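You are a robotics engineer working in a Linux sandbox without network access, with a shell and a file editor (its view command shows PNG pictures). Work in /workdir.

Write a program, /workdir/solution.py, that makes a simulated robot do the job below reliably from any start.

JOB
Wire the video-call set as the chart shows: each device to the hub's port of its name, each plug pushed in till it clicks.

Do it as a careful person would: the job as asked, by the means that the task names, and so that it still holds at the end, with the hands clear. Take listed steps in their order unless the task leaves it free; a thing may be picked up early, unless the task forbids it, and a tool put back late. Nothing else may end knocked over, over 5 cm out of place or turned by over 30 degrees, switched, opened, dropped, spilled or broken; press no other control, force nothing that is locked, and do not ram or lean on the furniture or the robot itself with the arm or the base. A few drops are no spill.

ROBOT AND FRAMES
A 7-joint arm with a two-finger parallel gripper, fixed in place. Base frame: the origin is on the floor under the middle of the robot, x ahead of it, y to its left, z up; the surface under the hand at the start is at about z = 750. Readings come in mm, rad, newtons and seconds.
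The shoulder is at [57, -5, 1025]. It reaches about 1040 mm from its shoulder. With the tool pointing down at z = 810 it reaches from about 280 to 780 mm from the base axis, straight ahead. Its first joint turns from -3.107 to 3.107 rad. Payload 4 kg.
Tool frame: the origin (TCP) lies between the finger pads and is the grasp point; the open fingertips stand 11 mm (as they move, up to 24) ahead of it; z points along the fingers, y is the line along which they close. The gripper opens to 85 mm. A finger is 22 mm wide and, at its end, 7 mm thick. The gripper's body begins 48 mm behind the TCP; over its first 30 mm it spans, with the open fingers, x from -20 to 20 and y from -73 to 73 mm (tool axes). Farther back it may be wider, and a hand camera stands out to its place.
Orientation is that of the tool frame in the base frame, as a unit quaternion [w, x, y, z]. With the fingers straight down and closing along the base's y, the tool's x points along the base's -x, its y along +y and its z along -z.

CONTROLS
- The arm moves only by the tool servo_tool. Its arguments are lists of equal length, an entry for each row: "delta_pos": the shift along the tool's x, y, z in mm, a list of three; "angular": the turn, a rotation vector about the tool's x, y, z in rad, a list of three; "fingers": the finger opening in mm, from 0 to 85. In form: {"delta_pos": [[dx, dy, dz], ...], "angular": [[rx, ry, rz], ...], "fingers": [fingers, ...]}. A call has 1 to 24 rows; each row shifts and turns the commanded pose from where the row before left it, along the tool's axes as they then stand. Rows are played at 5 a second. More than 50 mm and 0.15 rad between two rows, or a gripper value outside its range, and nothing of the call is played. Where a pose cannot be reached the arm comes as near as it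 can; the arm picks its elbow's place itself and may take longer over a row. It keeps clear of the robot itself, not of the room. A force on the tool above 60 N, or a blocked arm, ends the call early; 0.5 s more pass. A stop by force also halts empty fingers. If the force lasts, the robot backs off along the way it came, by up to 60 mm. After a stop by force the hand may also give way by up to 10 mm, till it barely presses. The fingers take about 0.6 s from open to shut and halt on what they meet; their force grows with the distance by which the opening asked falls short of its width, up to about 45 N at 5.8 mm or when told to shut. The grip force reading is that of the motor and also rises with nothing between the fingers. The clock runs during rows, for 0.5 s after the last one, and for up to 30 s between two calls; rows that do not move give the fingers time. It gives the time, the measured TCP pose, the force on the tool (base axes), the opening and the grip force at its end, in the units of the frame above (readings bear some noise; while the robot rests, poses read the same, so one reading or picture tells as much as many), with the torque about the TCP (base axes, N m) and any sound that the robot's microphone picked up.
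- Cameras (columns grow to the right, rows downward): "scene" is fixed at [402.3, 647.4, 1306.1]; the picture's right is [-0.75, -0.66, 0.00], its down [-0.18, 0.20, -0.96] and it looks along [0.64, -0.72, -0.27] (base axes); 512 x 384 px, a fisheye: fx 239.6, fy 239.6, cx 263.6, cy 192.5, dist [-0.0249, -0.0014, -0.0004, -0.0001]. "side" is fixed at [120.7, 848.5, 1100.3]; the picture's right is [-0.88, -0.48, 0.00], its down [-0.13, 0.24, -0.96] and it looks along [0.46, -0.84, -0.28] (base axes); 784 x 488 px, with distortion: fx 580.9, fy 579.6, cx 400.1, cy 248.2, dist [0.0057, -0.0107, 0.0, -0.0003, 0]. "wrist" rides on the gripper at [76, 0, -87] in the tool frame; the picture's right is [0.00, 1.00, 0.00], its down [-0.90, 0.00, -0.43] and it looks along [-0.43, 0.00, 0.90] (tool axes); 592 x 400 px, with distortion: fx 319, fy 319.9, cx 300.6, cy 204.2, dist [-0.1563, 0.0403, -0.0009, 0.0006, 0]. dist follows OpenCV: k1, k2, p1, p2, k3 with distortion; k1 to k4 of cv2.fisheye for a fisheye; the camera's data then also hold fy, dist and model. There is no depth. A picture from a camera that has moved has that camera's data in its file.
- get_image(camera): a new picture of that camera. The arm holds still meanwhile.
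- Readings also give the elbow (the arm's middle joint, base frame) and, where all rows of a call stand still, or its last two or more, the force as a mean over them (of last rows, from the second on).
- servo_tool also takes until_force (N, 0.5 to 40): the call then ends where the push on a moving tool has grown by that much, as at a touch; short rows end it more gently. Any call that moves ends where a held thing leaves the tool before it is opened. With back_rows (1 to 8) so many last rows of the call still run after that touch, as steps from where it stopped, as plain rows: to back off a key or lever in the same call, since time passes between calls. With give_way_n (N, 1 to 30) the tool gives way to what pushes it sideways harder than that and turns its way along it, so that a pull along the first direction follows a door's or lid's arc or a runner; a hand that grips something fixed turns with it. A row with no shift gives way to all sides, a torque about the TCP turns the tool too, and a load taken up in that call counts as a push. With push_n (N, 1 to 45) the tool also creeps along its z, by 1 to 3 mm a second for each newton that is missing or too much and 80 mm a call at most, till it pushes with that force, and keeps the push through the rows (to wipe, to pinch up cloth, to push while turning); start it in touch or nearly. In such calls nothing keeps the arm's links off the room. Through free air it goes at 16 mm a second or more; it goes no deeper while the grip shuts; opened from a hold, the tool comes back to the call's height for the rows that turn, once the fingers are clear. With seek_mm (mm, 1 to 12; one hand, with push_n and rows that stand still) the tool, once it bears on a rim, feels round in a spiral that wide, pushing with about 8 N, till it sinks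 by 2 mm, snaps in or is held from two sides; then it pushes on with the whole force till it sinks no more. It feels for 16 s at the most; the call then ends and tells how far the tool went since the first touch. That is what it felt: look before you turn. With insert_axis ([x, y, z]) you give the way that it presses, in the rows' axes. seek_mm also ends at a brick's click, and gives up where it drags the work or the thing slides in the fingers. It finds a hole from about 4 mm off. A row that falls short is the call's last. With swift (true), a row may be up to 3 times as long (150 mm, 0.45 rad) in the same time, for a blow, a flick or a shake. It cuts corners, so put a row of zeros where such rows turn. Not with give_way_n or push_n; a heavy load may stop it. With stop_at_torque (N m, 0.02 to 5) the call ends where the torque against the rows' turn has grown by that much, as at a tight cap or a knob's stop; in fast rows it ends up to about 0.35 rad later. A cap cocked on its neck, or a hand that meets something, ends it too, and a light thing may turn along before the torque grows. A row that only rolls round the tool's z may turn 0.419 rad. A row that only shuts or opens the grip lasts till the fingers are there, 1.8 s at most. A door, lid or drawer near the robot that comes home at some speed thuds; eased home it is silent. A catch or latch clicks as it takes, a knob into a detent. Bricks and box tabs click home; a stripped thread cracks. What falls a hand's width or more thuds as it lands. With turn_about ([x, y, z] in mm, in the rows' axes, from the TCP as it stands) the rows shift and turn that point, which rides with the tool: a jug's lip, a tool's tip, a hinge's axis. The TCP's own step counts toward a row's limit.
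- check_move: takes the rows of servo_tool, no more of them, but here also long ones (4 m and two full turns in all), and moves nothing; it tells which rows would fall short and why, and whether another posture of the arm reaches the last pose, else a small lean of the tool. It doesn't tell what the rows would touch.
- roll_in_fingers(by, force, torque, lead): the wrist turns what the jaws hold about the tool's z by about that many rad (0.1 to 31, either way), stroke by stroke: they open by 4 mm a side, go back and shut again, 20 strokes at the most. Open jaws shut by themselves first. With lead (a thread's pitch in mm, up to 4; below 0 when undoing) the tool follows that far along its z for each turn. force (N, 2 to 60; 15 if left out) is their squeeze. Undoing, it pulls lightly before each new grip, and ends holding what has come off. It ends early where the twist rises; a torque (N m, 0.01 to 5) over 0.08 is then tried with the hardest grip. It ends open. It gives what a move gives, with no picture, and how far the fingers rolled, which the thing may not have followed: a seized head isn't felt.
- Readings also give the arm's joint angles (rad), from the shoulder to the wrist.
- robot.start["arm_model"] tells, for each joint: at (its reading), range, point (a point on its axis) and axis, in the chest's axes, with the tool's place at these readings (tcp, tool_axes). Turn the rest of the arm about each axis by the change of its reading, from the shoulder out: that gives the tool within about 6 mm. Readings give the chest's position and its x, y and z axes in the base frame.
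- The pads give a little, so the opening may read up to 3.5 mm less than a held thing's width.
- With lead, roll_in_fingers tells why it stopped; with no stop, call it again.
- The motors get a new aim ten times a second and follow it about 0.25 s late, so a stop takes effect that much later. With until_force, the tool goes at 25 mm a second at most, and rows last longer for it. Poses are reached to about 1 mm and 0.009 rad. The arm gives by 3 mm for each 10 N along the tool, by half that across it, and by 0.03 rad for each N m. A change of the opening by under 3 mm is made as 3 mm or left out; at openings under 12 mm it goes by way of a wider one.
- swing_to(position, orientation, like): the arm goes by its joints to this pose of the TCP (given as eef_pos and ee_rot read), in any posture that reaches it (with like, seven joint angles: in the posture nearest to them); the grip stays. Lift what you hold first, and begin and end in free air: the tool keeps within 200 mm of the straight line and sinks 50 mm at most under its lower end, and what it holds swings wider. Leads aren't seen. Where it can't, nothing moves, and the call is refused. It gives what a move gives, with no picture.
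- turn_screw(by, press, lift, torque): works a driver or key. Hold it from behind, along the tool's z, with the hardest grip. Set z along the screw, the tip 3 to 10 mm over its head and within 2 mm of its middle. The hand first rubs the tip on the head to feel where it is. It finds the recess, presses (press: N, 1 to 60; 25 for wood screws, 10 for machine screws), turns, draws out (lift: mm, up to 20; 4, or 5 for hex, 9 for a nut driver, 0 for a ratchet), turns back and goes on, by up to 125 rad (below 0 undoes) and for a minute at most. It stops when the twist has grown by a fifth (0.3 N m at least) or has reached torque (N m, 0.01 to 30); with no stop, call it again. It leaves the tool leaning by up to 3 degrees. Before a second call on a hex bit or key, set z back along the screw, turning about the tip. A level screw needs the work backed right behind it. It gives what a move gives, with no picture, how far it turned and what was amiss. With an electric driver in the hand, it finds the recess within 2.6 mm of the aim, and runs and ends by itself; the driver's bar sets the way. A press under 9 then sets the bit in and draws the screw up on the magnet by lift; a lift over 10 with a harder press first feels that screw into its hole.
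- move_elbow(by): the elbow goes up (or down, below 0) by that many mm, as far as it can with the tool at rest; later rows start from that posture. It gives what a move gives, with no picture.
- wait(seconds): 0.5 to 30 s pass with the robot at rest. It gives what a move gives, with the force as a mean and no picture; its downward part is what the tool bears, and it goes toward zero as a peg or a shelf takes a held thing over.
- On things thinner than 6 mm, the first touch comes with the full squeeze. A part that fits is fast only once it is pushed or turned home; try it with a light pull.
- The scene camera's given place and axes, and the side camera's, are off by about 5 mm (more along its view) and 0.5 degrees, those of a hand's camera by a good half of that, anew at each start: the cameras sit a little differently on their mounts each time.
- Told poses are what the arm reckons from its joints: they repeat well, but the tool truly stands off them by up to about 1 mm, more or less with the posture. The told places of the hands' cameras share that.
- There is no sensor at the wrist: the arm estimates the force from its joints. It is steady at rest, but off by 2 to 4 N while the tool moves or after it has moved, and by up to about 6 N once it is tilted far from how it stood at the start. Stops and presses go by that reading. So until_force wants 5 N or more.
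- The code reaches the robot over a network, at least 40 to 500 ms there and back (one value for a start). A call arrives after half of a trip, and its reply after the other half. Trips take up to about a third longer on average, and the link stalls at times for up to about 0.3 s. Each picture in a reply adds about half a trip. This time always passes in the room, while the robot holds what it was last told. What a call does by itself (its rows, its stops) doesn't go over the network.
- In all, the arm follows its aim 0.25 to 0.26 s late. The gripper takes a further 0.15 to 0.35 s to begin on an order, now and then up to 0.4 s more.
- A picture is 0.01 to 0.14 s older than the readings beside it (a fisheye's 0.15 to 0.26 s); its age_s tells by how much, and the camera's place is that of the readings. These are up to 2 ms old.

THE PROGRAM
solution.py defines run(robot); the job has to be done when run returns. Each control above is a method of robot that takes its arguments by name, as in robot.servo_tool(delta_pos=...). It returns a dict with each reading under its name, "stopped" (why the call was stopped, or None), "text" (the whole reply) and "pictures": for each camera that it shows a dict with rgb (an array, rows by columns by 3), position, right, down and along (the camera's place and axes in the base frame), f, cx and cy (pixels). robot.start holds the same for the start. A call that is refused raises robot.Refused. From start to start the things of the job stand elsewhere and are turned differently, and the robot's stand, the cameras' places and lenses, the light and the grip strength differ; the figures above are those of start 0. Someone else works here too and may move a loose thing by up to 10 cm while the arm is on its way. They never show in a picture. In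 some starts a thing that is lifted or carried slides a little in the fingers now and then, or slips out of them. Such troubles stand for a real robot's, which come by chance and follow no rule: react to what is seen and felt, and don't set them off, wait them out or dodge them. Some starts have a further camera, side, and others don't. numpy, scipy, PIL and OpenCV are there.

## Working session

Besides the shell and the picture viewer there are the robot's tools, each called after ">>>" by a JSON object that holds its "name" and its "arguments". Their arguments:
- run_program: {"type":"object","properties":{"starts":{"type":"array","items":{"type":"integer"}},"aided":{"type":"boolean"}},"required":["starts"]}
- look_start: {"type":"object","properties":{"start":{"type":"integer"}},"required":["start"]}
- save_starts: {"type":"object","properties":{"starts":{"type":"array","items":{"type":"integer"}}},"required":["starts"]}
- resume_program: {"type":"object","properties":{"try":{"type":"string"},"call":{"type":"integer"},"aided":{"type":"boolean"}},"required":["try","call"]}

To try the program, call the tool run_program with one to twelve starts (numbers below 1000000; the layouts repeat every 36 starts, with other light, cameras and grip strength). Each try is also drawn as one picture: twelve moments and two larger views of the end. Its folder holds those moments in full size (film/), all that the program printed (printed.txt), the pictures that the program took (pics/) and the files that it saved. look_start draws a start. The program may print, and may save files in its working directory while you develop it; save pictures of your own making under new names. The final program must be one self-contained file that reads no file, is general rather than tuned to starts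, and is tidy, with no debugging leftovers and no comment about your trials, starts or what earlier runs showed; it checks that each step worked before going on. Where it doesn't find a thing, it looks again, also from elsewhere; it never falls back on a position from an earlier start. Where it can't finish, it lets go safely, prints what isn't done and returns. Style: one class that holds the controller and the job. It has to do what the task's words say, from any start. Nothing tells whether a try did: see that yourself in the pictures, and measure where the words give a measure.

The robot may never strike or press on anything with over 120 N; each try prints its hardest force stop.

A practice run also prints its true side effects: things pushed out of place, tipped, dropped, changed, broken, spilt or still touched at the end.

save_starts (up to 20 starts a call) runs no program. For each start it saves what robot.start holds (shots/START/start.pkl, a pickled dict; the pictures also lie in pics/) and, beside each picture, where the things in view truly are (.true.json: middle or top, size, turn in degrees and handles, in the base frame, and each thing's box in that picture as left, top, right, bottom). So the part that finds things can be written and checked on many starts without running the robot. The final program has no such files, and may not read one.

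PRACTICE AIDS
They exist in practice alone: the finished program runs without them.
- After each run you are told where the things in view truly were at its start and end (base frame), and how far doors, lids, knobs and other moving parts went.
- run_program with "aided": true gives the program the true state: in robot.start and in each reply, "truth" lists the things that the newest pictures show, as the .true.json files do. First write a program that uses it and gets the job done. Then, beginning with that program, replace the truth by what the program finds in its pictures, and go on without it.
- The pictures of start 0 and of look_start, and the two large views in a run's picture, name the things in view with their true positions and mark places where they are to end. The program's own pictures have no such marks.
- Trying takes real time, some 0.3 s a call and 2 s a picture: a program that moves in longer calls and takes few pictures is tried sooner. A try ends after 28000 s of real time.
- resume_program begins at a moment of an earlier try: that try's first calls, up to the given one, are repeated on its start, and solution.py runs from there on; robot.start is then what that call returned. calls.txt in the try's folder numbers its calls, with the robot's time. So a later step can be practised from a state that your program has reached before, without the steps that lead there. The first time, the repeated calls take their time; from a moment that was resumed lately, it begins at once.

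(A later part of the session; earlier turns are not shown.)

```bash
cd /workdir && cat src/a_head.py src/b_geom.py
```

```text
"""Wires the video-call set: six leads, each from a device to the hub's port of the same name.

Lengths are in mm, angles in rad, forces in N. Poses are 4 x 4 matrices in the robot's base frame.
The rail's frame lies in the middle of the hub's face, at the height of the ports, with x into the
ports and y to the left. A plug's frame lies in the middle of its body, with x towards its tip.
"""
from collections import Counter, namedtuple
from contextlib import suppress
from functools import partial
from types import SimpleNamespace as Record

import cv2
import numpy as np
from scipy import ndimage
from scipy.spatial.transform import Rotation

# The wiring chart: name, colour of the lead, and the y of the device's and the hub's port.
CHART = (
    ("SPEAKER", "red", 345.0, 110.0),
    ("MIC 1", "blue", 265.0, 66.0),
    ("CAMERA", "yellow", 185.0, 22.0),
    ("PANEL", "green", -185.0, -22.0),
    ("MIC 2", "blue", -265.0, -66.0),
    ("POWER", "white", -345.0, -110.0),
)
PORTS = np.array(sorted(y for row in CHART for y in row[2:]))
PLATE = (15.1, 10.1)  # half width and half height of the light plate round a port
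PORT_HEIGHT = 35.5  # above the table
TABLE = 750.0
EDGE, END, ROUNDING = -253.0, -470.0, 110.0  # the table's front x, right y and corner radius

# The plugs: the body's length, width, height and corner radius, the tip's length, and how strongly
# the colour stands out from the table's.
KINDS = {
    "red": Record(length=30.0, width=12.0, height=12.0, corner=4.0, tip=14.0, vivid=1.1),
    "blue": Record(length=30.0, width=15.0, height=13.0, corner=2.2, tip=13.0, vivid=1.1),
    "yellow": Record(length=30.0, width=20.0, height=11.0, corner=2.2, tip=9.0, vivid=1.3),
    "green": Record(length=30.0, width=16.0, height=10.0, corner=2.2, tip=9.0, vivid=0.57),
    "white": Record(length=30.0, width=13.0, height=13.0, corner=4.0, tip=9.0, vivid=1.55),
}
RELIEF = 10.0  # length of the sleeve between a plug's body and its cable
CABLE = 335.0
HANG = 192.0  # from the middle of a hanging lead down to its tips

# The top view of the table (rail frame), at a millimetre a cell.
PLAN_X, PLAN_Y = np.arange(-420.0, 0.0), np.arange(-560.0, 640.0)
PLAN = np.stack(np.meshgrid(PLAN_X, PLAN_Y, indexing="ij"), -1)

# The looks at the table, in turn as long as they show no way on: how far aside, and how tilted.
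VIEWPOINTS = ((0, 0.25), (55, 0.1), (-55, 0.45), (25, 0.5), (-25, 0.0))
ROUNDS = 80  # of looking and acting, at the most

OPEN = 85.0
PULL = 14.0  # the most that a lead is pulled with
FINGERTIP = 24.0  # ahead of the TCP, with the fingers nearly shut

# How far a fit may shift and turn a pose from where it is expected.
LOOSE_RAIL = np.array([5, 5, 3, 0.005, 0.005, 0.02])
NEAR_RAIL = np.array([1.0, 1.5, 0.6, 0.002, 0.001, 0.003])
LYING = np.array([4, 4, 0.01, 1e-3, 1e-3, 0.15])
IN_HAND = np.array([4, 0.7, 0.01, 1e-3, 1e-3, 0.015])
SEATED = np.array([4, 0.5, 0.01, 1e-3, 1e-3, 0.02])

# Where the tip feels for a port, to the side of and above its place as seen.
PROBES = ((0, 1.1), (-0.4, 2.8), (-0.4, -0.8), (1.3, 1.1), (-1.4, 1.1), (0, 5), (0, -3))


def finger_blocks(gap):
    """The corners of blocks (tool frame) that enclose the fingers at this opening."""
    tip = FINGERTIP - 13 * (gap / OPEN) ** 2.5
    inner, blocks = gap / 2, []
    for side in (-1, 1):
        for depth, ys, zs in ((11, (inner, inner + 8), (tip - 38, tip)),
                              (14, (inner + 2, inner + 18), (tip - 60, tip - 26)),
                              (20, (inner + 6, max(inner + 32, 62)), (-75, tip - 42))):
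            blocks.append(np.array([(x, side * y, z) for x in (-depth, depth) for y in ys for z in zs]))
    return blocks


def hand_points(gap):
    """Points (tool frame) all over the fingers, the gripper's body and the camera."""
    bounds = [(block.min(0), block.max(0)) for block in finger_blocks(gap)]
    bounds += [((-45, -45, -200), (45, 45, -80)), ((50, -25, -120), (100, 25, -80))]
    return np.concatenate([np.stack(np.meshgrid(*np.linspace(low, high, 4).T), -1).reshape(-1, 3)
                           for low, high in bounds])


def plug_grasp(kind, tilt):
    """The tool's pose in a lying plug's frame: the fingers' lowest corner is just off the table."""
    tool = hand((0, 0, 0), tilt=tilt)
    corner = (5 - kind.length / 2, 0, 1.2 - kind.height / 2)
    return shifted(tool, corner - carry(tool, (-11, 0, FINGERTIP)))


def sleeve_grasp(kind, tilt):
    """The tool's pose in a plug's frame with the fingertips on its sleeve, against its body's rear."""
    tool = hand((0, 0, 0), tilt=tilt)
    return shifted(tool, (-kind.length / 2, 0, 1.0) - carry(tool, (11, 0, FINGERTIP)))


def cable_grasp(yaw, tilt):
    """The tool's pose that pinches a cable which runs through the origin, on the table."""
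    tool = hand((0, 0, 0), yaw, tilt)
    x, y, _ = carry(tool, (-8 * np.sign(tilt), 0, FINGERTIP))
    return shifted(tool, (-x, -y, FINGERTIP * np.cos(tilt) + 11 * abs(np.sin(tilt))))

# ------------------------------------------------------------------------------------ geometry
def frame(at=(0, 0, 0), yaw=0.0, pitch=0.0, roll=0.0):
    """A pose from its place and angles; a positive pitch lowers its x axis."""
    pose = np.eye(4)
    pose[:3, :3] = Rotation.from_euler("ZYX", [yaw, pitch, roll]).as_matrix()
    pose[:3, 3] = at
    return pose


def nudge(step):
    """A pose from a shift and a rotation vector."""
    pose = np.eye(4)
    pose[:3, :3] = Rotation.from_rotvec(step[3:6]).as_matrix()
    pose[:3, 3] = step[:3]
    return pose


def between(start, end):
    """The shift and rotation vector that lead from one pose to another, in the first one's axes."""
    step = np.linalg.inv(start) @ end
    return np.r_[step[:3, 3], Rotation.from_matrix(step[:3, :3]).as_rotvec()]


def shifted(pose, by):
    """The pose, shifted along the base's axes."""
    return frame(by) @ pose


def carry(pose, points):
    """Points of the pose's frame in the frame that the pose is given in."""
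    return np.asarray(points, float) @ pose[:3, :3].T + pose[:3, 3]


def route(start, poses, step):
    """Poses along straight lines through the given ones, at most a step apart."""
    path = []
    for pose in poses:
        move = between(start, pose)
        count = int(max(1, np.ceil(np.linalg.norm(move[:3]) / step),
                        np.ceil(np.linalg.norm(move[3:]) / min(0.14, step / 120))))
        path += [start @ nudge(move * (k + 1) / count) for k in range(count)]
        start = pose
    return path


def heading(pose):
    return np.arctan2(pose[1, 0], pose[0, 0])


def wrapped(angle):
    return (angle + np.pi) % (2 * np.pi) - np.pi


def hand(at, yaw=0.0, tilt=0.0, roll=0.0):
    """A tool pose with the camera ahead and the fingers tilted forward from straight down."""
    return frame(at, yaw, 0.0, roll) @ frame(pitch=-tilt, roll=np.pi)


def camera_pose(picture):
    pose = np.eye(4)
    axes = np.array([picture["right"], picture["down"], picture["along"]]).T
    pose[:3, :3] = Rotation.from_matrix(axes).as_matrix()
    pose[:3, 3] = picture["position"]
    return pose


def project(view, points, pose=None):
    """Pixels of points in a view; what lies far outside the lens's field stays outside."""
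    local = carry(np.linalg.inv(view.pose if pose is None else pose), points)
    flat = local[..., :2] / np.maximum(local[..., 2:], 1.0)
    x, y = np.moveaxis(np.clip(flat, -2.0, 2.0), -1, 0)
    k1, k2, p1, p2, k3 = view.dist
    r2 = x * x + y * y
    gain = 1 + r2 * (k1 + r2 * (k2 + r2 * k3))
    bent = np.stack([x * gain + 2 * p1 * x * y + p2 * (r2 + 2 * x * x),
                     y * gain + p1 * (r2 + 2 * y * y) + 2 * p2 * x * y], -1)
    return bent * view.focal + view.centre


def sample(image, pixels, outside=np.nan):
    """A one-channel image's values at the pixels."""
    return ndimage.map_coordinates(image, [pixels[..., 1], pixels[..., 0]], order=1, cval=outside)


def find_edges(image, pixels, outward, reach):
    """Where the image falls off most steeply along each outward direction, and by how much."""
    steps = np.arange(-reach - 1.0, reach + 1.01, 0.25)
    profile = sample(image, pixels[:, None] + outward[:, None] * steps[:, None])
    slope = -ndimage.gaussian_filter1d(profile, 2.0, axis=1, order=1, mode="nearest") * 4
    slope = np.nan_to_num(slope, nan=-1.0)
    best = 4 + np.argmax((slope * (1 - 0.3 * (steps / reach) ** 2))[:, 4:-4], axis=1)
    rows = np.arange(len(pixels))
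    before, peak, after = (slope[rows, best + k] for k in (-2, 0, 2))
    bend = before - 2 * peak + after
    fine = np.clip(0.5 * (before - after) / np.minimum(bend, -1e-9), -1, 1)
    good = (bend < 0) & (np.minimum(before, after) > 0)
    return steps[best] + 0.5 * fine, np.where(good, peak, 0.0)


def solve(misfit, start, spread, scale):
    """Robust least squares, with a prior of the given spread round zero."""
    guess = np.array(start, float)
    for _ in range(3):
        error = misfit(guess)
        slopes = np.stack([(misfit(guess + 1e-3 * step) - error) / 1e-3
                           for step in np.diag(spread)], 1)
        weight = 1 / (1 + (error / scale) ** 2) / scale ** 2
        normal = slopes.T @ (weight[:, None] * slopes) + np.eye(len(guess))
        guess -= spread * np.linalg.solve(normal, slopes.T @ (weight * error) + guess / spread)
    return guess
```

```bash
cd /workdir && cat src/c_rail.py src/d_leads.py src/e_plug.py
```

```text
# ------------------------------------------------------------------------------ seeing the rail
def spot_rail(view):
    """The rail's rough pose, from the row of light plates, and how clearly they stand out."""
    xs, ys = np.arange(450.0, 860.0, 1.5), np.arange(-650.0, 850.0, 2.0)
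    grid = np.stack(np.meshgrid(xs, ys, [TABLE + PORT_HEIGHT], indexing="ij"), -1)[:, :, 0]
    light = np.log(view.grey + 8)

    def at(y, z):
        return sample(light, project(view, grid + [0, y, z]))

    plate = np.min([at(y, z) for y in (-11, 11) for z in (-5, 0, 5)], 0)
    around = np.max([at(-21, 0), at(21, 0), at(-9, -16), at(9, -16)], 0)
    likeness = np.clip(np.nan_to_num(plate - around), 0, 0.5)
    best = (0.0, None)
    for yaw in np.radians(np.arange(-12, 12.1, 0.5)):
        score = sum(np.roll(likeness, (round(y * np.sin(yaw) / 1.5), round(-y * np.cos(yaw) / 2)),
                            (0, 1)) for y in PORTS)
        i, j = np.unravel_index(np.argmax(score), score.shape)
        if score[i, j] > best[0]:
            best = (score[i, j], frame(grid[i, j], yaw))
    return best[1], best[0]


def plate_edges(view, rail, reach):
    """Points on the plates' rims (rail frame), their outward directions and the pixels found."""
    w, h = PLATE
    rim = [((0, s * w, z), (0, s, 0)) for s in (-1, 1) for z in np.linspace(-h + 3, h - 3, 6)]
    rim += [((0, y, s * h), (0, 0, s)) for s in (-1, 1) for y in np.linspace(-w + 3, w - 3, 8)]
    points = np.array([np.add(point, (0, y, 0)) for y in PORTS for point, _ in rim])
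    out = np.array([way for _ in PORTS for _, way in rim], float)
    pixels = project(view, carry(rail, points))
    along = project(view, carry(rail, points + np.cross(out, (1, 0, 0)))) - pixels
    normal = along[:, ::-1] * [1, -1] / (np.linalg.norm(along, axis=1, keepdims=True) + 1e-9)
    growth = np.sum((project(view, carry(rail, points + out)) - pixels) * normal, 1)
    normal *= np.sign(growth)[:, None]
    offset, slope = find_edges(view.grey, pixels, normal, reach)
    level = np.nan_to_num(sample(view.grey, pixels), nan=1e6)
    keep = (slope > 0.08 * level) & (np.abs(growth) > 0.35) & (sample(view.free, pixels, 0) > 0.99)
    return Record(points=points[keep], normal=normal[keep],
                  pixels=(pixels + normal * offset[:, None])[keep])


def plate_misfit(view, edges, rail, pose=None):
    off = project(view, carry(rail, edges.points), pose) - edges.pixels
    return np.sum(off * edges.normal, 1) + view.bloom


def fit_rail(view, rail, spread, reaches=(4, 2.5, 1.5), pivot=np.eye(4)):
    """The rail's pose as one view shows it, and the number of rim points that agree."""
    def moved(step):
        return rail @ pivot @ nudge(step) @ np.linalg.inv(pivot)

    step = np.zeros(6)
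    for reach in reaches:
        edges = plate_edges(view, moved(step), reach)
        step = solve(lambda s: plate_misfit(view, edges, moved(s)), step, spread, reach / 4)
    return moved(step), int(np.sum(np.abs(plate_misfit(view, edges, moved(step))) < 0.7))

# ----------------------------------------------------------------------------- seeing the leads
def hues(rgb):
    """How much of each lead's colour there is, with the table as grey 1 and a plug near 1."""
    r, g, b = np.moveaxis(rgb, -1, 0)
    raw = dict(red=r - np.maximum(g, b), green=g - np.maximum(r, b), blue=b - np.maximum(r, g),
               yellow=np.minimum(r, g) - b, white=rgb.min(-1))
    return {colour: raw[colour] / kind.vivid for colour, kind in KINDS.items()}


def table_colour(view, rail):
    grid = np.stack(np.meshgrid(np.arange(-240.0, -15, 5), np.arange(-400.0, 400, 5), [-PORT_HEIGHT]), -1)
    pixels = project(view, carry(rail, grid.reshape(-1, 3)))
    pixels = pixels[sample(view.free, pixels, 0) > 0.99].astype(int)
    shown = view.rgb[pixels[:, 1], pixels[:, 0]] if len(pixels) > 50 else view.rgb.reshape(-1, 3)
    return np.median(shown, 0) + 1


def overhang(points):
    """How far places of the top view lie beyond the table's edge."""
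    beyond = np.array([EDGE, END]) + ROUNDING - points
    return np.linalg.norm(np.maximum(beyond, 0), axis=-1) - ROUNDING


def sag(points):
    """How far a cable hangs below the table's top at these places."""
    return 0.003 * np.clip(overhang(points), 0, 120) ** 2


def top_view(views, rail, masked=True):
    """Maps of each colour on the table, every place taken from the view that sees it best."""
    grid = carry(rail, np.dstack([PLAN, 4 - PORT_HEIGHT - sag(PLAN)]))
    maps = {colour: np.zeros(grid.shape[:2], np.float32) for colour in KINDS}
    nearest = np.full(grid.shape[:2], np.inf)
    for view in views:
        pixels = project(view, grid).astype(np.float32)
        rgb = cv2.remap(view.rgb, pixels, None, cv2.INTER_LINEAR, borderMode=cv2.BORDER_REPLICATE)
        seen = cv2.remap(np.maximum(view.free, not masked), pixels, None, cv2.INTER_NEAREST) > 0
        far = np.where(seen, np.abs(grid[..., 1] - view.pose[1, 3]), np.inf)
        level = table_colour(view, rail)
        found, ground = hues(rgb / level), hues(cv2.medianBlur(rgb.astype(np.uint8), 51) / level)
        for colour in KINDS:
            rise = np.clip(found[colour] - np.maximum(ground[colour], 0), 0, 1)
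            maps[colour] = np.where(far < nearest, rise, maps[colour]).astype(np.float32)
        nearest = np.minimum(nearest, far)
    return maps, np.isfinite(nearest)


def read(image, points, outside=0.0):
    """A top view's values at points of the rail's frame."""
    cells = np.moveaxis(np.asarray(points)[..., :2] - [PLAN_X[0], PLAN_Y[0]], -1, 0)
    return ndimage.map_coordinates(image, cells.reshape(2, -1), order=1, cval=outside).reshape(cells.shape[1:])


def unit(angle):
    return np.stack([np.cos(angle), np.sin(angle)], -1)


def patch(xs, ys):
    return np.stack(np.meshgrid(xs, ys), -1).reshape(-1, 2)


def placed(points, at, yaw):
    """Points of a flat frame at each of the places and yaws."""
    yaw = np.asarray(yaw)[..., None]
    return (np.asarray(at)[..., None, :] + points[:, :1] * unit(yaw)
            + points[:, 1:] * unit(yaw + np.pi / 2))


def match_plug(image, kind, at):
    """The place and yaw near a point where a plug's outline fits best, and how well."""
    x, y = kind.length / 2, kind.width / 2
    parts = ((1.0, patch(np.linspace(2 - x, x - 2, 7), [1.5 - y, 0, y - 1.5])),
             (-0.5, patch(np.linspace(2 - x, x - 2, 5), [-y - 3, y + 3])),
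             (-0.2, patch([x + 2.5, -x - 3.5], [-y, y])),
             (0.4, patch(-x - np.array([4.0, 9, 14, 19]), [0])),
             (-0.2, patch(x + np.array([3.0, 13, 17]), [0])))
    points = np.concatenate([part for _, part in parts])
    weights = np.concatenate([np.full(len(part), share / len(part)) for share, part in parts])
    best = np.r_[at, 0.0]
    for shifts, turns in ((np.arange(-8, 9, 2), np.arange(36) * np.pi / 18),
                          (np.arange(-2, 2.1, 0.5), np.linspace(-0.15, 0.15, 11))):
        trials = best + np.stack(np.meshgrid(shifts, shifts, turns), -1).reshape(-1, 3)
        scores = read(image, placed(points, trials[:, :2], trials[:, 2])) @ weights
        best = trials[np.argmax(scores)]
    fill = read(image, placed(parts[0][1], best[:2], best[2])).mean()
    return best[:2], float(wrapped(best[2])), float(min(scores.max(), 1.3 * fill))


def find_plugs(maps):
    """All plugs that lie in the top view."""
    plugs = []
    for colour, kind in KINDS.items():
        thick = cv2.GaussianBlur(cv2.erode(maps[colour], np.ones((5, 5))), (0, 0), 2.5)
        peaks = (thick > 0.35) & (thick == cv2.dilate(thick, np.ones((13, 13))))
        seeds = sorted(np.argwhere(peaks), key=lambda cell: -thick[tuple(cell)])[:14]
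        found = [match_plug(maps[colour], kind, cell + [PLAN_X[0], PLAN_Y[0]]) for cell in seeds]
        for at, yaw, score in sorted(found, key=lambda match: -match[2]):
            taken = [point for plug in plugs for point in
                     (plug.at, plug.at + unit(plug.yaw) * (20 if colour != plug.colour else 8),
                      plug.at - 8 * unit(plug.yaw))]
            if score > 0.6 and all(np.linalg.norm(at - point) > 11 for point in taken):
                plugs.append(Record(colour=colour, kind=kind, at=at, yaw=yaw, score=score))
    return plugs


def rear(plug):
    return plug.at - unit(plug.yaw) * (plug.kind.length / 2 + RELIEF)


def trace(maps, plug, goals, step=5.0):
    """Follows a plug's cable. Gives its course and which of the goal points it ends at, if any."""
    own = cv2.GaussianBlur(maps[plug.colour], (0, 0), 1.0)
    cover = np.max([maps[colour] for colour in KINDS if colour != plug.colour], 0)
    gains = np.maximum(np.minimum(own, 0.3) + 0.5 * own, 0.4 * np.minimum(cover, 0.5)) - 0.25
    turns = np.linspace(-0.48, 0.48, 17)
    paths, yaw, bend, score = rear(plug)[None, None], np.array([plug.yaw + np.pi]), np.zeros(1), np.zeros(1)
    best, ended = (-np.inf, paths[0]), (0.0, None, None)
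    for count in range(1, int((CABLE + 50) / step)):
        parent, turn = np.repeat(np.arange(len(yaw)), len(turns)), np.tile(turns, len(yaw))
        yaw = yaw[parent] + turn
        at = paths[parent, -1] + step * unit(yaw)
        score = score[parent] + read(gains, at, -0.25) - 2 * turn ** 2 - 2 * (turn - bend[parent]) ** 2
        order = np.argsort(-score)
        keys = np.round(at[order] / 2) @ [1, 1e3] + 1e6 * np.round(yaw[order] / 0.2)
        keep = order[np.sort(np.unique(keys, return_index=True)[1])[:600]]
        near = np.abs(at[keep, None] - at[keep]).max(-1) < 9
        keep = keep[np.tril(near).sum(1) <= 50][:150]
        paths = np.concatenate([paths[parent[keep]], at[keep, None]], 1)
        yaw, bend, score = yaw[keep], turn[keep], score[keep]
        if score[0] > best[0]:
            best = (score[0], paths[0])
        for index, goal in enumerate(goals if count * step > CABLE - 60 else ()):
            off = np.linalg.norm(paths[:, -1] - goal, axis=1)
            rating = np.where(off < 6, score / count - 0.01 * off, 0)
            if rating.max() > max(ended[0], 0.08):
                ended = (rating.max(), paths[np.argmax(rating)], index)
    return ended[1:] if ended[2] is not None else (best[1], None)


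def lies_over(maps, upper, lower):
    """Above zero where the first lead lies on the second, below zero where it lies under it."""
    def dense(path):
        return ndimage.zoom(path, (5, 1), order=1)

    def shown(lead, path, near):
        values = read(maps[lead.colour], path)
        return np.mean(np.minimum(values[near] / np.median(values), 1))

    a, b = dense(upper.course), dense(lower.course)
    apart = np.linalg.norm(a[:, None] - b, axis=2)
    if apart.min() > 2:
        return 0.0
    return shown(upper, a, apart.min(1) <= 2) - shown(lower, b, apart.min(0) <= 2)


def outline_course(plugs, cable):
    """A lead's course from tip to tip."""
    ends = [plug.at + np.arange(plug.kind.length / 2 + plug.kind.tip, -22, -5)[:, None] * unit(plug.yaw)
            for plug in plugs]
    return np.concatenate([ends[0], cable] + [end[::-1] for end in ends[1:]])


def cells(points):
    return np.round(np.asarray(points) - [PLAN_X[0], PLAN_Y[0]])[..., ::-1].astype(np.int32)


def strangers(scene, colour):
    """Where the top view shows something other than a lead of that colour."""
    return np.max([scene.fixed] + [scene.maps[other] for other in KINDS if other != colour], 0)


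def room_round(scene, lead):
    """How far each place of the table is from all but this lead."""
    own = np.zeros(scene.fixed.shape, np.uint8)
    cv2.polylines(own, [cells(lead.course)], False, 1, 9)
    for plug in lead.plugs:
        span = plug.at + np.outer([-12, 12 + plug.kind.tip], unit(plug.yaw))
        cv2.polylines(own, [cells(span)], False, 1, int(plug.kind.width + 8))
    taken = np.max([scene.fixed] + [image * (1 - own * (colour in (lead.colour, "white")))
                                    for colour, image in scene.maps.items()], 0) > 0.3
    taken[overhang(PLAN) > -4] = False
    return cv2.distanceTransform(np.uint8(~taken & scene.seen), cv2.DIST_L2, 5)


def cells_over(image, plug, xs, ys):
    """How many cells of a patch of the plug's frame the image fills."""
    return int((read(image, placed(patch(xs, ys), plug.at, plug.yaw)) > 0.4).sum())


def lies_free(scene, plug):
    """Tells whether nothing lies over a plug's body or where the fingers would close on it."""
    half, side = plug.kind.length / 2, plug.kind.width / 2
    others = strangers(scene, plug.colour)
    anything = np.maximum(others, scene.maps[plug.colour])
    bodies = cv2.morphologyEx(anything, cv2.MORPH_OPEN, np.ones((7, 7)))
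    hits = cells_over(others, plug, np.arange(-half - 5, half - 3), np.arange(-side - 3, side + 4))
    for way in (-1, 1):
        hits += cells_over(anything, plug, np.arange(-half - 3, 4), way * np.arange(side + 4, side + 13))
        hits += cells_over(bodies, plug, np.arange(-half - 8, 9), way * np.arange(side + 6, side + 18))
    return plug.score > 0 and hits < 8


def tip_is_free(scene, plug):
    """Tells whether a plug can be lifted straight up without raising another lead."""
    half, side = plug.kind.length / 2, plug.kind.width / 2
    others = np.max([scene.fixed] + [image for colour, image in scene.maps.items()
                                     if colour not in (plug.colour, "white")], 0)
    front = np.arange(half - 3, half + plug.kind.tip + 3)
    return (cells_over(others, plug, front, np.arange(-side - 3, side + 4))
            + cells_over(scene.maps["white"], plug, front, [-side - 4, -side - 3, side + 3, side + 4])) < 4


def cable_frame(cable, index):
    """The place and the direction of a cable at one of its points."""
    dx, dy = cable[min(index + 2, len(cable) - 1)] - cable[max(index - 2, 0)]
    return cable[index], np.arctan2(dy, dx)


def can_pinch(scene, lead, index):
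    """Tells whether the cable lies at this point, with nothing else where the fingers would close."""
    at, along = cable_frame(lead.cable, index)
    if overhang(at) > 100 or (lead.anchor is not None and len(lead.cable) - index < 20):
        return False
    across = np.arange(-15.0, 16)
    own = read(scene.maps[lead.colour], placed(patch(np.arange(-10.0, 11), across), at, along))
    own = own.reshape(len(across), -1)
    zone = patch(np.arange(-11.0, 12), across[8:-8]) if scene.lenient else patch(np.arange(-13.0, 14), across)
    others = read(strangers(scene, lead.colour), placed(zone, at, along))
    hits = (others > 0.4).sum() + (own[np.abs(across) > 6] > 0.4).sum()
    return hits < 6 and own[np.abs(across) < 3].max(0).mean() > 0.25


def make_lead(plugs, cable, rows, anchor=None):
    """A lead: its loose plugs, its cable, the chart's rows that it can serve, and its port, if any."""
    return Record(colour=plugs[0].colour, plugs=plugs, cable=cable, rows=rows, anchor=anchor,
                  course=outline_course(plugs, cable))


def follow(maps, colour, at, yaw):
    """The course of a cable from one of its points on."""
    kind = KINDS[colour]
    start = at - unit(yaw) * (kind.length / 2 + RELIEF)
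    return trace(maps, Record(colour=colour, kind=kind, at=start, yaw=yaw + np.pi), [])[0]


def end_plug(colour, path):
    """The plug that has to lie where a cable's course begins, though its outline doesn't show."""
    at, along = cable_frame(path, 3)
    return Record(colour=colour, kind=KINDS[colour], at=at, yaw=float(wrapped(along + np.pi)), score=0.0)


def hidden_plug(maps, colour, socket):
    """The plug and the cable of a lead that is followed from its port, or None."""
    path = follow(maps, colour, socket, np.pi)[::-1]
    return (end_plug(colour, path), path[8:]) if len(path) >= 30 else None


def hidden_lead(maps, colour, known):
    """The plugs and the cable of a lead of which only the cable shows, apart from known courses."""
    rest = maps[colour] * (overhang(PLAN) < -6)
    for course in known:
        cv2.polylines(rest, [cells(course)], False, 0.0, 25)
    rest = cv2.GaussianBlur(rest, (0, 0), 1.5)
    at = PLAN[np.unravel_index(np.argmax(cv2.blur(rest, (25, 25)) * np.minimum(rest, 0.3)), rest.shape)]
    yaws = np.arange(0, np.pi, 0.1)
    yaw = yaws[np.argmax(read(rest, placed(patch(np.arange(-12.0, 13), [0]), at, yaws)).sum(1))]
    path = np.concatenate([follow(maps, colour, at, yaw)[:0:-1], follow(maps, colour, at, yaw + np.pi)])
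    if not 45 < len(path) < 95 or np.mean(read(rest, path) > 0.15) < 0.6:
        return None
    return [end_plug(colour, path), end_plug(colour, path[::-1])], path[8:-8]


def touches(one, other):
    return np.linalg.norm(one.course[:, None] - other.course, axis=2).min() < 4


def lies_badly(lead, leads):
    """Tells whether a lead would be hard to get at once another is wired over it."""
    return (any(touches(lead, other) for other in leads if other is not lead)
            or any(abs(plug.yaw) > 1.3 for plug in lead.plugs) or lead.cable[len(lead.cable) // 2, 0] > -150)


def crowding(room, kind, spots, yaw):
    """A cost for laying a plug at each of the spots, by how near other things are."""
    free = read(room, placed(patch([-20.0, -8, 4, 16, 26], [0]), spots, yaw)).min(-1)
    off_limits = (spots[:, 0] > -60) | (overhang(spots) > -45)
    return (np.clip(kind.width / 2 + 26 - free, 0, 24) / 10) ** 2 + 9 * off_limits


def first_plug_strain(other, port, other_port):
    """A cost for plugging one end in while the other lies there: it shouldn't be dragged or crossed."""
    side = (other[..., 1] - port) * np.sign(other_port - port)
    apart = np.hypot(side, other[..., 0] + 60)
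    return np.maximum(apart - 170, 0) / 40 + np.maximum(55 - side, 0) / 12 + np.abs(side - 90) / 400


def carry_stations(at, facing, plugs, covered, spot, yaw, longer):
    """Places, yaws and heights for the pinched middle of a lead, and how many lead up to its pause.

    The lead is stood up over its plugs, or drawn out backwards where a wired one covers it,
    carried with the plugs hanging, and laid down backwards so that they point ahead."""
    hang = HANG + longer
    top = np.array([np.clip(plugs[0], -185, -185 if covered else -115), plugs[1]])
    stations = [(at, facing, 0.0)]
    stations += [(top + (at - top) * np.cos(turn), facing, (hang - 25) * np.sin(turn))
                 for turn in (0.15, 0.5, 0.85, 1.2, np.pi / 2)]
    end = spot + (18 + longer) * unit(yaw)
    stations += [(top, facing, hang + 40), ((min(end[0], -140), end[1]), yaw, hang + 40), (end, yaw, hang + 30)]
    pause = len(stations)
    stations += [(end - (155 + longer) * (np.cos(turn)) * unit(yaw), yaw, (hang - 27) * np.sin(turn))
                 for turn in (np.pi / 2, 1.3, 1.0, 0.7, 0.4, 0.06)]
    return stations, pause

# ------------------------------------------------------------------------ seeing a plug close by
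def plug_corners(kind):
    """The corners of a plug's body, which has rounded long edges and tapers at its rear."""
    quarter = np.radians([0, 30, 60, 90])
    ring = np.concatenate([(np.array([kind.width, kind.height]) / 2 - kind.corner
                            + kind.corner * unit(quarter)) * signs
                           for signs in ((1, 1), (1, -1), (-1, 1), (-1, -1))])
    half = kind.length / 2
    return np.concatenate([np.c_[np.full(len(ring), x), ring * scale] for x, scale in
                           ((half, 0.94), (half - 0.7, 1.0), (3 - half, 1.0), (-half, 0.8))])


def plug_edges(view, image, kind, pose, reach):
    """Points on a plug's outline (its frame), their outward directions and the pixels found."""
    corners = plug_corners(kind)
    pixels = project(view, carry(pose, corners))
    hull = cv2.convexHull(pixels.astype(np.float32), returnPoints=False)[:, 0]
    points, normals = [], []
    for a, b in zip(hull, np.roll(hull, -1)):
        side = pixels[b] - pixels[a]
        count = int(np.linalg.norm(side) / 2.5)
        normal = side[::-1] * [1, -1] / (np.linalg.norm(side) + 1e-9)
        normal *= np.sign(normal @ (pixels[a] - pixels.mean(0)))
        points += [corners[a] + (corners[b] - corners[a]) * (k + 0.5) / count for k in range(count)]
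        normals += [normal] * count
    points, normals = np.reshape(points, (-1, 3)), np.reshape(normals, (-1, 2))
    pixels = project(view, carry(pose, points))
    offset, slope = find_edges(image, pixels, normals, reach)
    pixels = pixels + normals * offset[:, None]
    inside, outside = (sample(image, pixels + way * normals, 0.0) for way in (-3.0, 3.0))
    keep = (slope > 0.025) & (inside > 0.2) & (outside < 0.65 * inside)
    return Record(points=points[keep], normal=normals[keep], pixels=pixels[keep], of=len(points))


def fit_plug(views, colour, pose, spread, reaches=(9, 5, 3, 2)):
    """A plug's pose as the views show it, and the share of its outline that agrees in each."""
    images = [view.hues[colour] for view in views]

    def misfits(step):
        return [np.sum((project(view, carry(pose @ nudge(step), edges.points)) - edges.pixels)
                       * edges.normal, 1) for view, edges in zip(views, found)]

    step = np.zeros(6)
    for reach in reaches:
        found = [plug_edges(view, image, KINDS[colour], pose @ nudge(step), reach)
                 for view, image in zip(views, images)]
        step = solve(lambda s: np.concatenate(misfits(s)), step, np.asarray(spread), reach / 3)
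    shares = [np.sum(np.abs(misfit) < 1.2) / max(edges.of, 1) for misfit, edges in zip(misfits(step), found)]
    return pose @ nudge(step), shares
```

```bash
cd /workdir && cat src/f_arm.py src/g_plugging.py
```

```text
Step = namedtuple("Step", "cost name lead row take info", defaults=[None])


def dearer(steps, by):
    return (step._replace(cost=step.cost + by) for step in steps)


class Setback(Exception):
    """A step didn't work; the job looks again and goes on."""


class WiringJob:
    """The arm's controller and the job."""

    def __init__(self, robot):
        self.robot = robot
        self.reading = robot.start
        self.aim = self.tool()
        self.fingers = OPEN
        self.heard = []
        model = robot.start["arm_model"]
        chest = np.eye(4)
        chest[:3, :3] = np.array(robot.start["chest axes"]).T
        chest[:3, 3] = robot.start["chest position"]
        joints = carry(chest, model["point"])
        self.shoulder = joints[1]
        self.upper_arm = np.linalg.norm(joints[3] - joints[1])
        self.forearm = np.linalg.norm(joints[5] - joints[3])
        self.hand_length = np.linalg.norm(carry(chest, model["tcp"]) - joints[5])
        self.camera = np.linalg.inv(self.aim) @ camera_pose(robot.start["pictures"]["wrist"])
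        self.mount = np.eye(4)  # how the camera sits off its told place
        self.bloom = 0.0  # by how many pixels light things spread in its pictures
        self.rail = None
        self.calibrated = False
        self.blind = 0  # how many surveys have shown no way on since the last plug went home
        self.idle = np.zeros(3)  # the force reading with nothing touched
        self.home = set()  # the ports whose plugs have clicked
        self.checked = set()  # those of them that were still home at the end
        self.way_back = []  # poses that lead to where what the hand holds can be put down
        self.tried = Counter()  # the kinds of step taken since the last plug went home
        self.spent = []  # the places where the fingers took or laid something since then

    # ---------------------------------------------------------------------------------- motion
    def tool(self):
        w, x, y, z = self.reading["ee_rot"]
        pose = frame(self.reading["eef_pos"])
        pose[:3, :3] = Rotation.from_quat([x, y, z, w]).as_matrix()
        return pose

    def force(self):
        return np.array(self.reading.get("mean force", self.reading["contact_force"]), float)

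    def command(self, control, **arguments):
        try:
            self.reading = getattr(self.robot, control)(**arguments)
        except self.robot.Refused as refusal:
            raise Setback(f"{control} was refused: {refusal}") from None
        if self.reading.get("heard"):
            self.heard.append(str(self.reading["heard"]))

    def slack(self, pose):
        """How well the arm reaches a pose: above zero, it does."""
        to_wrist = pose[:3, 3] - self.hand_length * pose[:3, 2] - self.shoulder
        span = np.linalg.norm(to_wrist)
        way = to_wrist / span
        up = np.array([0, 0, 1.0]) - way * way[2]
        along = (span ** 2 + self.upper_arm ** 2 - self.forearm ** 2) / (2 * span)
        rise = np.sqrt(max(self.upper_arm ** 2 - along ** 2, 0.0))
        forearm = to_wrist - along * way - rise * up / np.linalg.norm(up)
        bend = np.arccos(np.clip(forearm @ pose[:3, 2] / np.linalg.norm(forearm), -1, 1))
        return min(span - 255, self.upper_arm + self.forearm - 12 - span, 200 * (1.95 - bend))

    def clear(self, pose, gap):
        """Tells whether the hand at this pose keeps off the rail and what stands on it."""
        if self.rail is None:
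            return True
        x, y, z = carry(np.linalg.inv(self.rail) @ pose, hand_points(gap)).T
        hit = (((x > -10) & (z < -22)) | ((x > -3) & (z < 32)) | ((x > 70) & (z < 260))
               | ((x > 0) & (np.abs(y) > 140) & (z < 106)))
        for port in self.home:
            hit |= (x > -43) & (np.abs(y - port) < 11) & (np.abs(z) < 8)
        return not hit.any()

    def play(self, poses, step=45.0, rest=0, **options):
        """Plays rows from the aim through the poses. Tells whether all of them ran."""
        path = [self.aim] + route(self.aim, poses, step) + [poses[-1]] * rest
        rows = [between(a, b) for a, b in zip(path, path[1:])]
        self.aim = poses[-1]
        for first in range(0, len(rows), 24):
            part = np.array(rows[first:first + 24])
            self.command("servo_tool", delta_pos=part[:, :3].tolist(), angular=part[:, 3:].tolist(),
                         fingers=[self.fingers] * len(part), **options)
            if self.reading["stopped"] or "out of reach" in self.reading["text"]:
                self.aim = self.tool()
                return False
        return True

    def trust_reading(self):
        """Draws the aim towards the measured pose, so that no error builds up between them."""
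        error = between(self.aim, self.tool())
        near = np.linalg.norm(error[:3]) < 2 and np.linalg.norm(error[3:]) < 0.015
        self.aim = self.aim @ nudge(error * (0.5 if near else 1.0))

    def move(self, *poses, step=45.0, rest=0, within=3.0, **options):
        """Goes through the poses in free air and makes sure that the tool got there."""
        if min(map(self.slack, poses)) < -8:
            raise Setback("a pose is out of reach")
        for _ in range(3):
            self.trust_reading()
            ran = self.play(poses, step, rest, **options)
            error = between(poses[-1], self.tool())
            if np.linalg.norm(error[:3]) < within and np.linalg.norm(error[3:]) < 0.03:
                return
            if not ran or np.linalg.norm(self.force()) > 12:
                raise Setback("the arm was held up on its way")
            poses = poses[-1:]
        if np.linalg.norm(error[:3]) > 3:
            raise Setback("the arm doesn't reach its aim")

    def passable(self, pose):
        """The nearest pose that the arm reaches with the hand clear of the rail."""
        outward = np.r_[unit(np.arctan2(pose[1, 3], pose[0, 3])), 0]
        for size in range(0, 200, 4):
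            for way in (-outward, outward, np.array([0, 0, 1.0])):
                other = shifted(pose, size * way)
                if self.slack(other) > 0 and self.clear(other, self.fingers):
                    return other
        raise Setback("there is no way for the arm")

    def travel(self, *poses, step=42.0, rest=1, **options):
        """Like move, but round what the arm doesn't reach and over the rail."""
        path = route(self.aim, poses, step)
        self.move(*map(self.passable, path[:-1]), path[-1], step=step + 6, rest=rest, **options)

    def grip(self, opening):
        self.fingers = float(opening)
        self.play([self.aim], rest=2)

    def unwind(self):
        """Gives the arm a posture that leaves its joints room to turn. The hand has to be high up."""
        joints = np.array(self.reading["joint angles"])
        if np.all(np.abs(joints[::2]) < (1.7, 0.9, 1.5, 2.0)) and min(joints[1], joints[5], self.aim[0, 0]) > 0:
            return
        w, x, y, z = np.roll(Rotation.from_matrix(hand((0, 0, 0))[:3, :3]).as_quat(), 1)
        side = float(np.clip(self.aim[1, 3], -200, 300))
        for at in ((470, side, 1010), (450, 100, 1060), (400, -150, 1050), (350, 300, 1060)):
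            turn = float(np.arctan2(at[1], at[0]))
            try:
                self.command("swing_to", position=at, orientation=[w, x, y, z],
                             like=[turn, 0.4, 0.0, 1.5, 0.0, 1.2, -turn])
            except Setback as trouble:
                self.note("unwind", trouble)
                continue
            self.aim = self.tool()
            self.note("unwound", joints, self.reading["joint angles"])
            return

    def rise(self):
        """Takes the empty hand straight up, out of reach of the leads, and unwinds the arm."""
        self.aim = self.tool()
        with suppress(Setback):
            if self.aim[2, 3] < TABLE + 190:
                self.travel(self.passable(shifted(self.aim, (0, 0, TABLE + 210 - self.aim[2, 3]))), within=8)
        self.aim = self.tool()
        self.unwind()

    def brace(self):
        """Lowers the elbow to the side, so that more than one wrist joint bears a level push."""
        for _ in range(5):
            tool = self.tool()
            forearm = carry(tool, (0, 0, -self.hand_length)) - self.reading["elbow"]
            hinge = np.cross(forearm, tool[:3, 2])
            if abs(hinge @ tool[:3, 1]) < 0.75 * np.linalg.norm(hinge):
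                return
            self.command("move_elbow", by=-30)

    def look(self):
        """A view from the hand's camera."""
        reply = self.robot.get_image(camera="wrist")
        if reply.get("heard"):
            self.heard.append(str(reply["heard"]))
        return self.view_of(reply["pictures"]["wrist"], self.reading["finger_gap"])

    def view_of(self, picture, gap):
        rgb = np.asarray(picture["rgb"], np.float32)
        view = Record(rgb=rgb, grey=rgb.mean(2), told=camera_pose(picture), dist=picture["dist"],
                      focal=np.array([picture["f"], picture["fy"]]),
                      centre=np.array([picture["cx"], picture["cy"]]), bloom=self.bloom)
        view.pose = view.told @ self.mount
        view.free = np.ones(rgb.shape[:2], np.float32)
        for block in finger_blocks(gap):
            pixels = project(view, block, self.camera @ self.mount)
            cv2.fillConvexPoly(view.free, cv2.convexHull(np.round(pixels).astype(np.int32)), 0.0)
        view.free = cv2.erode(view.free, np.ones((13, 13)))
        if self.rail is not None:
            view.hues = hues(rgb / table_colour(view, self.rail))
        return view

    def eye_at(self, target, distance, yaw=0.0, tilt=0.45, roll=0.0, above=0.0):
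        """The tool pose that sees a point from so far, that many rad above the picture's middle."""
        pose = hand((0, 0, 0), yaw, tilt, roll)
        seen = carry(pose @ self.camera, distance * np.array([0, -np.sin(above), np.cos(above)]))
        return shifted(pose, np.asarray(target) - seen)

    # -------------------------------------------------------------------------------- the rail
    def find_rail(self):
        self.unwind()
        for y in (100, 300, -100, 200, 0):
            self.move(hand((500, y, 980), tilt=0.7), rest=1)
            rough, score = spot_rail(self.look())
            if score < 1.5:
                continue
            self.move(self.eye_at(rough[:3, 3], 290, heading(rough), 0.55, above=0.25), rest=1)
            view = self.look()
            rough, score = spot_rail(view)
            if score > 2.0:
                self.rail, agreeing = fit_rail(view, rough, LOOSE_RAIL)
                self.note("rail", score, agreeing, self.rail[:3, 3].round(1))
                if agreeing > 100:
                    return
        raise Setback("the hub isn't to be seen")

    def calibrate(self):
        """Looks at the ports from several sides and fits the rail's pose and the camera's mount."""
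        views = []
        for y, yaw, tilt, roll in ((260, 0.5, 0.9, 0.0), (200, -0.1, 0.6, -0.3), (60, -0.5, 0.8, 0.0),
                                   (0, 0.0, 0.45, 0.0), (-60, 0.5, 0.8, 0.0), (-200, 0.1, 0.6, 0.3),
                                   (-260, -0.5, 0.9, 0.0)):
            options = [self.eye_at(carry(self.rail, (0, y, 0)), 215, heading(self.rail) + yaw,
                                   tilt * less, roll, above) for less in (1.0, 0.85, 0.7, 0.55)
                       for above in (0.25,)]
            pose = next((pose for pose in options if self.slack(pose) > 0), None)
            if pose is not None:
                self.move(pose, rest=2)
                views.append(self.look())
        self.fit_mount(views)

    def fit_mount(self, views):
        found = []
        for view in views:
            seen, agreeing = fit_rail(view, self.rail, LOOSE_RAIL, (7, 4, 2.5, 1.5))
            if agreeing > 50:
                found.append((view, plate_edges(view, seen, 1.5)))
        if len(found) < 4:
            raise Setback("the ports are not seen well enough")
        level = frame((*self.rail[:2, 3], TABLE + PORT_HEIGHT), heading(self.rail))

        def misfit(steps):
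            mount, rail, *wobbles = map(nudge, steps[:-1].reshape(-1, 6))
            return steps[-1] + np.concatenate(
                [plate_misfit(view, edges, level @ rail, view.told @ mount @ wobble)
                 for (view, edges), wobble in zip(found, wobbles)])

        spread = np.r_[3, 3, 5, [0.004] * 3, 10, 10, 1.5, 1e-3, 5e-4, 0.05,
                       np.tile([0.3] * 3 + [0.001] * 3, len(found)), 0.5]
        steps = np.zeros(len(spread))
        for scale in (4.0, 1.0, 0.5):
            steps = solve(misfit, steps, spread, scale)
        self.mount, self.rail = nudge(steps[:6]), level @ nudge(steps[6:12])
        self.bloom += steps[-1]
        self.calibrated = True
        self.note("calib", steps[:6].round(4).tolist(), round(self.bloom, 2), np.median(np.abs(misfit(steps))).round(2), self.rail[:3, 3].round(1).tolist())


    # ------------------------------------------------------------------------------- plugging in
    def on_table(self, at, yaw=0.0, height=0.0):
        """A pose in the base frame from a place of the top view."""
        return self.rail @ frame((*at, height - PORT_HEIGHT), yaw)

    def before_port(self, port, kind, depth, rail=None):
        """The pose of a plug whose tip is that deep in the port."""
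        return (self.rail if rail is None else rail) @ frame((depth - kind.tip - kind.length / 2, port, 0))

    def tilt_for(self, plug, goals):
        """A tilt of the tool with which it can take the plug and bring it to these poses, or None."""
        lying = self.on_table(plug.at, plug.yaw, plug.kind.height / 2)
        for tilt in (0.6, 0.7, 0.5, 0.8, 0.42, 0.34):
            grasp = plug_grasp(plug.kind, tilt)
            above = [shifted(lying @ grasp, (0, 0, up)) for up in (0, 10, 20, 30, 60)]
            if (min(map(self.slack, above + [goal @ grasp for goal in goals])) > 2
                    and all(self.clear(pose, plug.kind.width + 10) for pose in above)):
                return tilt
        return None

    def grasp_tilt(self, plug, port):
        """A tilt of the tool with which it can both take the plug and push it home, or None."""
        return self.tilt_for(plug, [self.before_port(port, plug.kind, depth)
                                    for depth in (-45, plug.kind.tip + 28)])

    def take_plug(self, plug, tilt):
        """Grasps a plug that lies on the table. Gives its pose in the tool's frame."""
        kind, grasp = plug.kind, plug_grasp(plug.kind, tilt)
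        lying = self.on_table(plug.at, plug.yaw, kind.height / 2)
        self.fingers = kind.width + 10
        self.travel(shifted(lying @ grasp, (0, 0, 70)), shifted(lying @ grasp, (0, 0, 25)), rest=2)
        view = self.look()
        at, yaw, score = match_plug(top_view([view], self.rail, False)[0][plug.colour], kind, plug.at)
        lying, (share,) = fit_plug([view], plug.colour, self.on_table(at, yaw, kind.height / 2), LYING)
        self.note("take", plug.colour, plug.at.round(), round(plug.yaw, 2), "tilt", tilt, "moved", (at - plug.at).round(1), round(score, 2), "share", round(share, 2))
        if score < 0.5 or share < 0.4 or abs(wrapped(yaw - plug.yaw)) > 0.35:
            raise Setback(f"the {plug.colour} plug isn't where it was")
        self.move(shifted(lying @ grasp, (0, 0, 14)), lying @ grasp, step=15, rest=1)
        lying = np.linalg.inv(self.tool()) @ lying
        self.grip(0)
        self.note("gap", self.reading["finger_gap"], self.reading["grip_force"], self.force(), between(np.linalg.inv(grasp), lying).round(3))
        if not -1.4 < self.reading["finger_gap"] - kind.width < 1.5:
            raise Setback(f"the {plug.colour} plug isn't gripped by its sides")
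        return np.linalg.inv(grasp) @ nudge(between(np.linalg.inv(grasp), lying) * [1, 0, 1, 0, 1, 0])

    def holds(self, kind):
        return self.reading["finger_gap"] > kind.width - 3.5

    def line_up(self, colour, held, port, back):
        """Draws a held plug back by so much and brings it before a port.

        Gives its pose in the hand and the rail's pose, as seen."""
        kind, grasp = KINDS[colour], np.linalg.inv(held)
        self.way_back = [shifted(self.aim, (0, 0, 2))]
        start = self.aim @ held @ frame((-back, 0, 0))
        x, y, _ = carry(np.linalg.inv(self.rail), start[:3, 3])
        raised = self.on_table((min(x, -70), y), heading(start) - heading(self.rail), PORT_HEIGHT + 30)
        over = shifted(self.before_port(port, kind, -35), (0, 0, 30))
        self.travel(*(self.passable(shifted(start @ grasp, (0, 0, up))) for up in (8, 20)), step=15, rest=0, within=5)
        self.way_back[:0] = [raised @ grasp, self.aim]
        self.travel(raised @ grasp, over @ grasp, self.before_port(port, kind, -22) @ grasp, step=25, rest=2)
        self.way_back[:0] = [self.aim, over @ grasp]
        if not self.holds(kind):
            raise Setback(f"the {colour} plug slipped out of the fingers")
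        view = self.look()
        tool = view.told @ np.linalg.inv(self.camera)
        seen, (share,) = fit_plug([view], colour, tool @ held, IN_HAND)
        free, (share2,) = fit_plug([view], colour, seen, [4, 1, 4, 0.01, 0.2, 0.05], (3, 2))
        near = frame((0, port, 0))
        rail, agreeing = fit_rail(view, self.rail, NEAR_RAIL, (5, 2.5, 1.5), near)
        self.note("in hand", between(tool @ held, seen).round(3), round(share, 2), "free", between(seen, free).round(3), round(share2, 2), "rail", between(self.rail @ near, rail @ near).round(3), agreeing)
        if share < (0.25 if colour == "white" else 0.4):
            raise Setback(f"the {colour} plug has moved in the fingers")
        return np.linalg.inv(tool) @ seen, rail if agreeing > 15 else self.rail

    def depth(self, kind, held, port, rail):
        """Where the held plug's tip is, seen from the mouth of the port."""
        tip = carry(np.linalg.inv(rail) @ self.tool() @ held, (kind.length / 2 + kind.tip, 0, 0))
        return tip - [0, port, 0]

    def insert(self, kind, held, port, rail):
        """Feels for the port with the plug's tip and pushes the plug in where it gives."""
        grasp = np.linalg.inv(held)
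        for side, up in PROBES:
            before, inside = (self.before_port(port, kind, depth, rail) @ frame((0, side, up)) @ grasp
                              for depth in (-5, 8))
            self.move(before, step=12, rest=2, within=0.8)
            self.idle = self.force()
            self.play([inside], step=3, until_force=7)
            tip = self.depth(kind, held, port, rail)
            self.note("probe", side, up, "tip", tip.round(1), "F", (self.force() - self.idle).round(1))
            if tip[0] > 0.6 and self.holds(kind) and self.press(kind, held, port, rail, 34):
                return
            if not self.holds(kind):
                return
            self.aim = self.tool()
            self.move(shifted(self.aim, -rail[:3, 0] * (self.depth(kind, held, port, rail)[0] + 6)), step=8)
        raise Setback("the plug doesn't find the port")

    def press(self, kind, held, port, rail, most):
        """Pushes straight along the port with a force that rises to the most, until the plug clicks.

        The aim makes up for how the arm gives. Tells whether the plug got well into the port."""
        self.aim = start = self.tool()
        axes, ahead, turn, push = rail[:3, :3], np.zeros(3), np.zeros(3), 0.0
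        depth = first = self.depth(kind, held, port, rail)[0]
        while ahead[0] < 42 and depth < kind.tip + 4 and not self.clicked():
            if push > (most if depth > kind.tip - 6 else 25 if depth > first + 0.7 else 16):
                break
            force = (self.force() - self.idle) @ axes
            more = np.clip((54 - push) * 0.35, 1.0, 4.0 if push > 5 else 6.0)
            ahead += [more, 0.12 * force[1], 0.12 * force[2] + 0.18 * more]
            turn -= 0.8 * between(start @ held, self.tool() @ held)[3:]
            pose = shifted(start, axes @ ahead) @ held @ nudge(np.r_[0, 0, 0, turn]) @ np.linalg.inv(held)
            ran = self.play([pose], step=3, rest=2)
            depth, push = self.depth(kind, held, port, rail)[0], -(self.force() - self.idle) @ axes[:, 0]
            self.note("  push", ahead.round(1), "tip", self.depth(kind, held, port, rail).round(1), "F", (self.force() - self.idle).round(1), "rot", between(start, self.tool())[3:].round(3), self.reading["finger_gap"], self.heard)
            if not ran:
                break
        self.play([shifted(self.tool(), -axes[:, 0] * 0.05 * push)], step=8, rest=1)
        return self.clicked() or depth > kind.tip - 6

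    def clicked(self):
        return any("snap" in sound or "click" in sound for sound in self.heard)

    def let_go(self, opening, back=45.0):
        """Opens the fingers and draws them back along the tool."""
        self.way_back = []
        self.grip(opening)
        self.aim = self.tool()
        self.move(self.passable(self.aim @ frame((0, 0, -back))), step=25, rest=1)

    def seat(self, colour, port):
        """How far the plug in a port stands out from it, as a close view shows; None with no plug."""
        kind, view = KINDS[colour], self.look()
        near = frame((0, port, 0))
        rail, _ = fit_rail(view, self.rail, NEAR_RAIL, (5, 2.5, 1.5), near)
        fits = [fit_plug([view], colour, self.before_port(port, kind, kind.tip - out, rail), SEATED, (5, 3, 2))
                for out in (0, 4, 8)]
        pose, (share,) = max(fits, key=lambda fit: fit[1][0])
        out = -between(self.before_port(port, kind, kind.tip, rail), pose)[0]
        self.note("seat", colour, port, round(out, 1), round(share, 2))
        return out if share > 0.3 else None, rail

    def plug_in(self, plug, port, tilt, back):
        held, rail = self.line_up(plug.colour, self.take_plug(plug, tilt), port, back)
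        self.heard.clear()
        self.insert(plug.kind, held, port, rail)
        self.let_go(plug.kind.width + 10)
        self.make_fast(plug.colour, port, self.clicked())
        self.tried.clear()
        self.spent.clear()
        self.blind = 0

    def face_port(self, kind, port):
        """Brings the open hand to where its camera sees the plug in a port from close by."""
        tilt = self.grasp_tilt(Record(at=(-100, port), yaw=0.0, kind=kind), port) or 0.6
        pose = self.before_port(port, kind, kind.tip) @ plug_grasp(kind, tilt)
        self.fingers = kind.width + 10
        self.travel(self.passable(pose @ frame((0, 0, -45))), rest=2)

    def push_home(self, kind, port, out, rail):
        """Pushes a plug that stands out of its port from behind, where the fingers cannot slide."""
        plug = self.before_port(port, kind, kind.tip - out, rail)
        grasp = max((sleeve_grasp(kind, tilt) for tilt in (0.9, 0.8, 0.7, 0.6, 0.5, 0.4)),
                    key=lambda grasp: min(15, *(self.slack(plug @ frame(by) @ grasp)
                                                for by in ((35, 0, 0), (-12, 0, 35)))))
        self.fingers = 16.0
        self.move(plug @ frame((-12, 0, 35)) @ grasp, step=15, rest=1)
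        self.brace()
        self.heard.clear()
        for lower in (1.0, 4.0, -2.0):
            self.move(plug @ frame((-2.5, 0, -lower)) @ grasp, step=15, rest=2, within=1.0)
            self.idle = self.force()
            self.grip(0)
            self.note("sleeve", lower, self.reading["finger_gap"], (self.force() - self.idle).round(1))
            if self.reading["finger_gap"] > 3.5:
                self.press(kind, np.linalg.inv(grasp) @ frame((0, 0, lower)), port, rail, 50)
                break
            self.grip(16.0)
        self.let_go(16.0, 35.0)
        self.face_port(kind, port)

    def make_fast(self, colour, port, clicked):
        """Makes sure that a plug in its port is home, with a harder push if need be."""
        for attempt in range(4):
            out, rail = self.seat(colour, port)
            if out is None and not clicked:
                self.home.discard(port)
                raise Setback(f"the {colour} plug isn't in its port")
            self.home.add(port)
            if out is None or out < (2.0 if clicked or attempt else -9):
                return
            if attempt < 3:
                self.push_home(KINDS[colour], port, out, rail)
                clicked = self.clicked()
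        raise Setback(f"the {colour} plug doesn't click")

    def check_plugs(self):
        """Looks at every plug again from close by and pushes home any that has come out a little."""
        ports = sorted((port, row[1]) for row in CHART for port in row[2:] if port not in self.checked)
        if carry(np.linalg.inv(self.rail), self.aim[:3, 3])[1] > 0:
            ports.reverse()
        for port, colour in ports:
            self.face_port(KINDS[colour], port)
            out, _ = self.seat(colour, port)
            if out is None or out > 2.0:
                self.make_fast(colour, port, False)
            self.checked.add(port)
```

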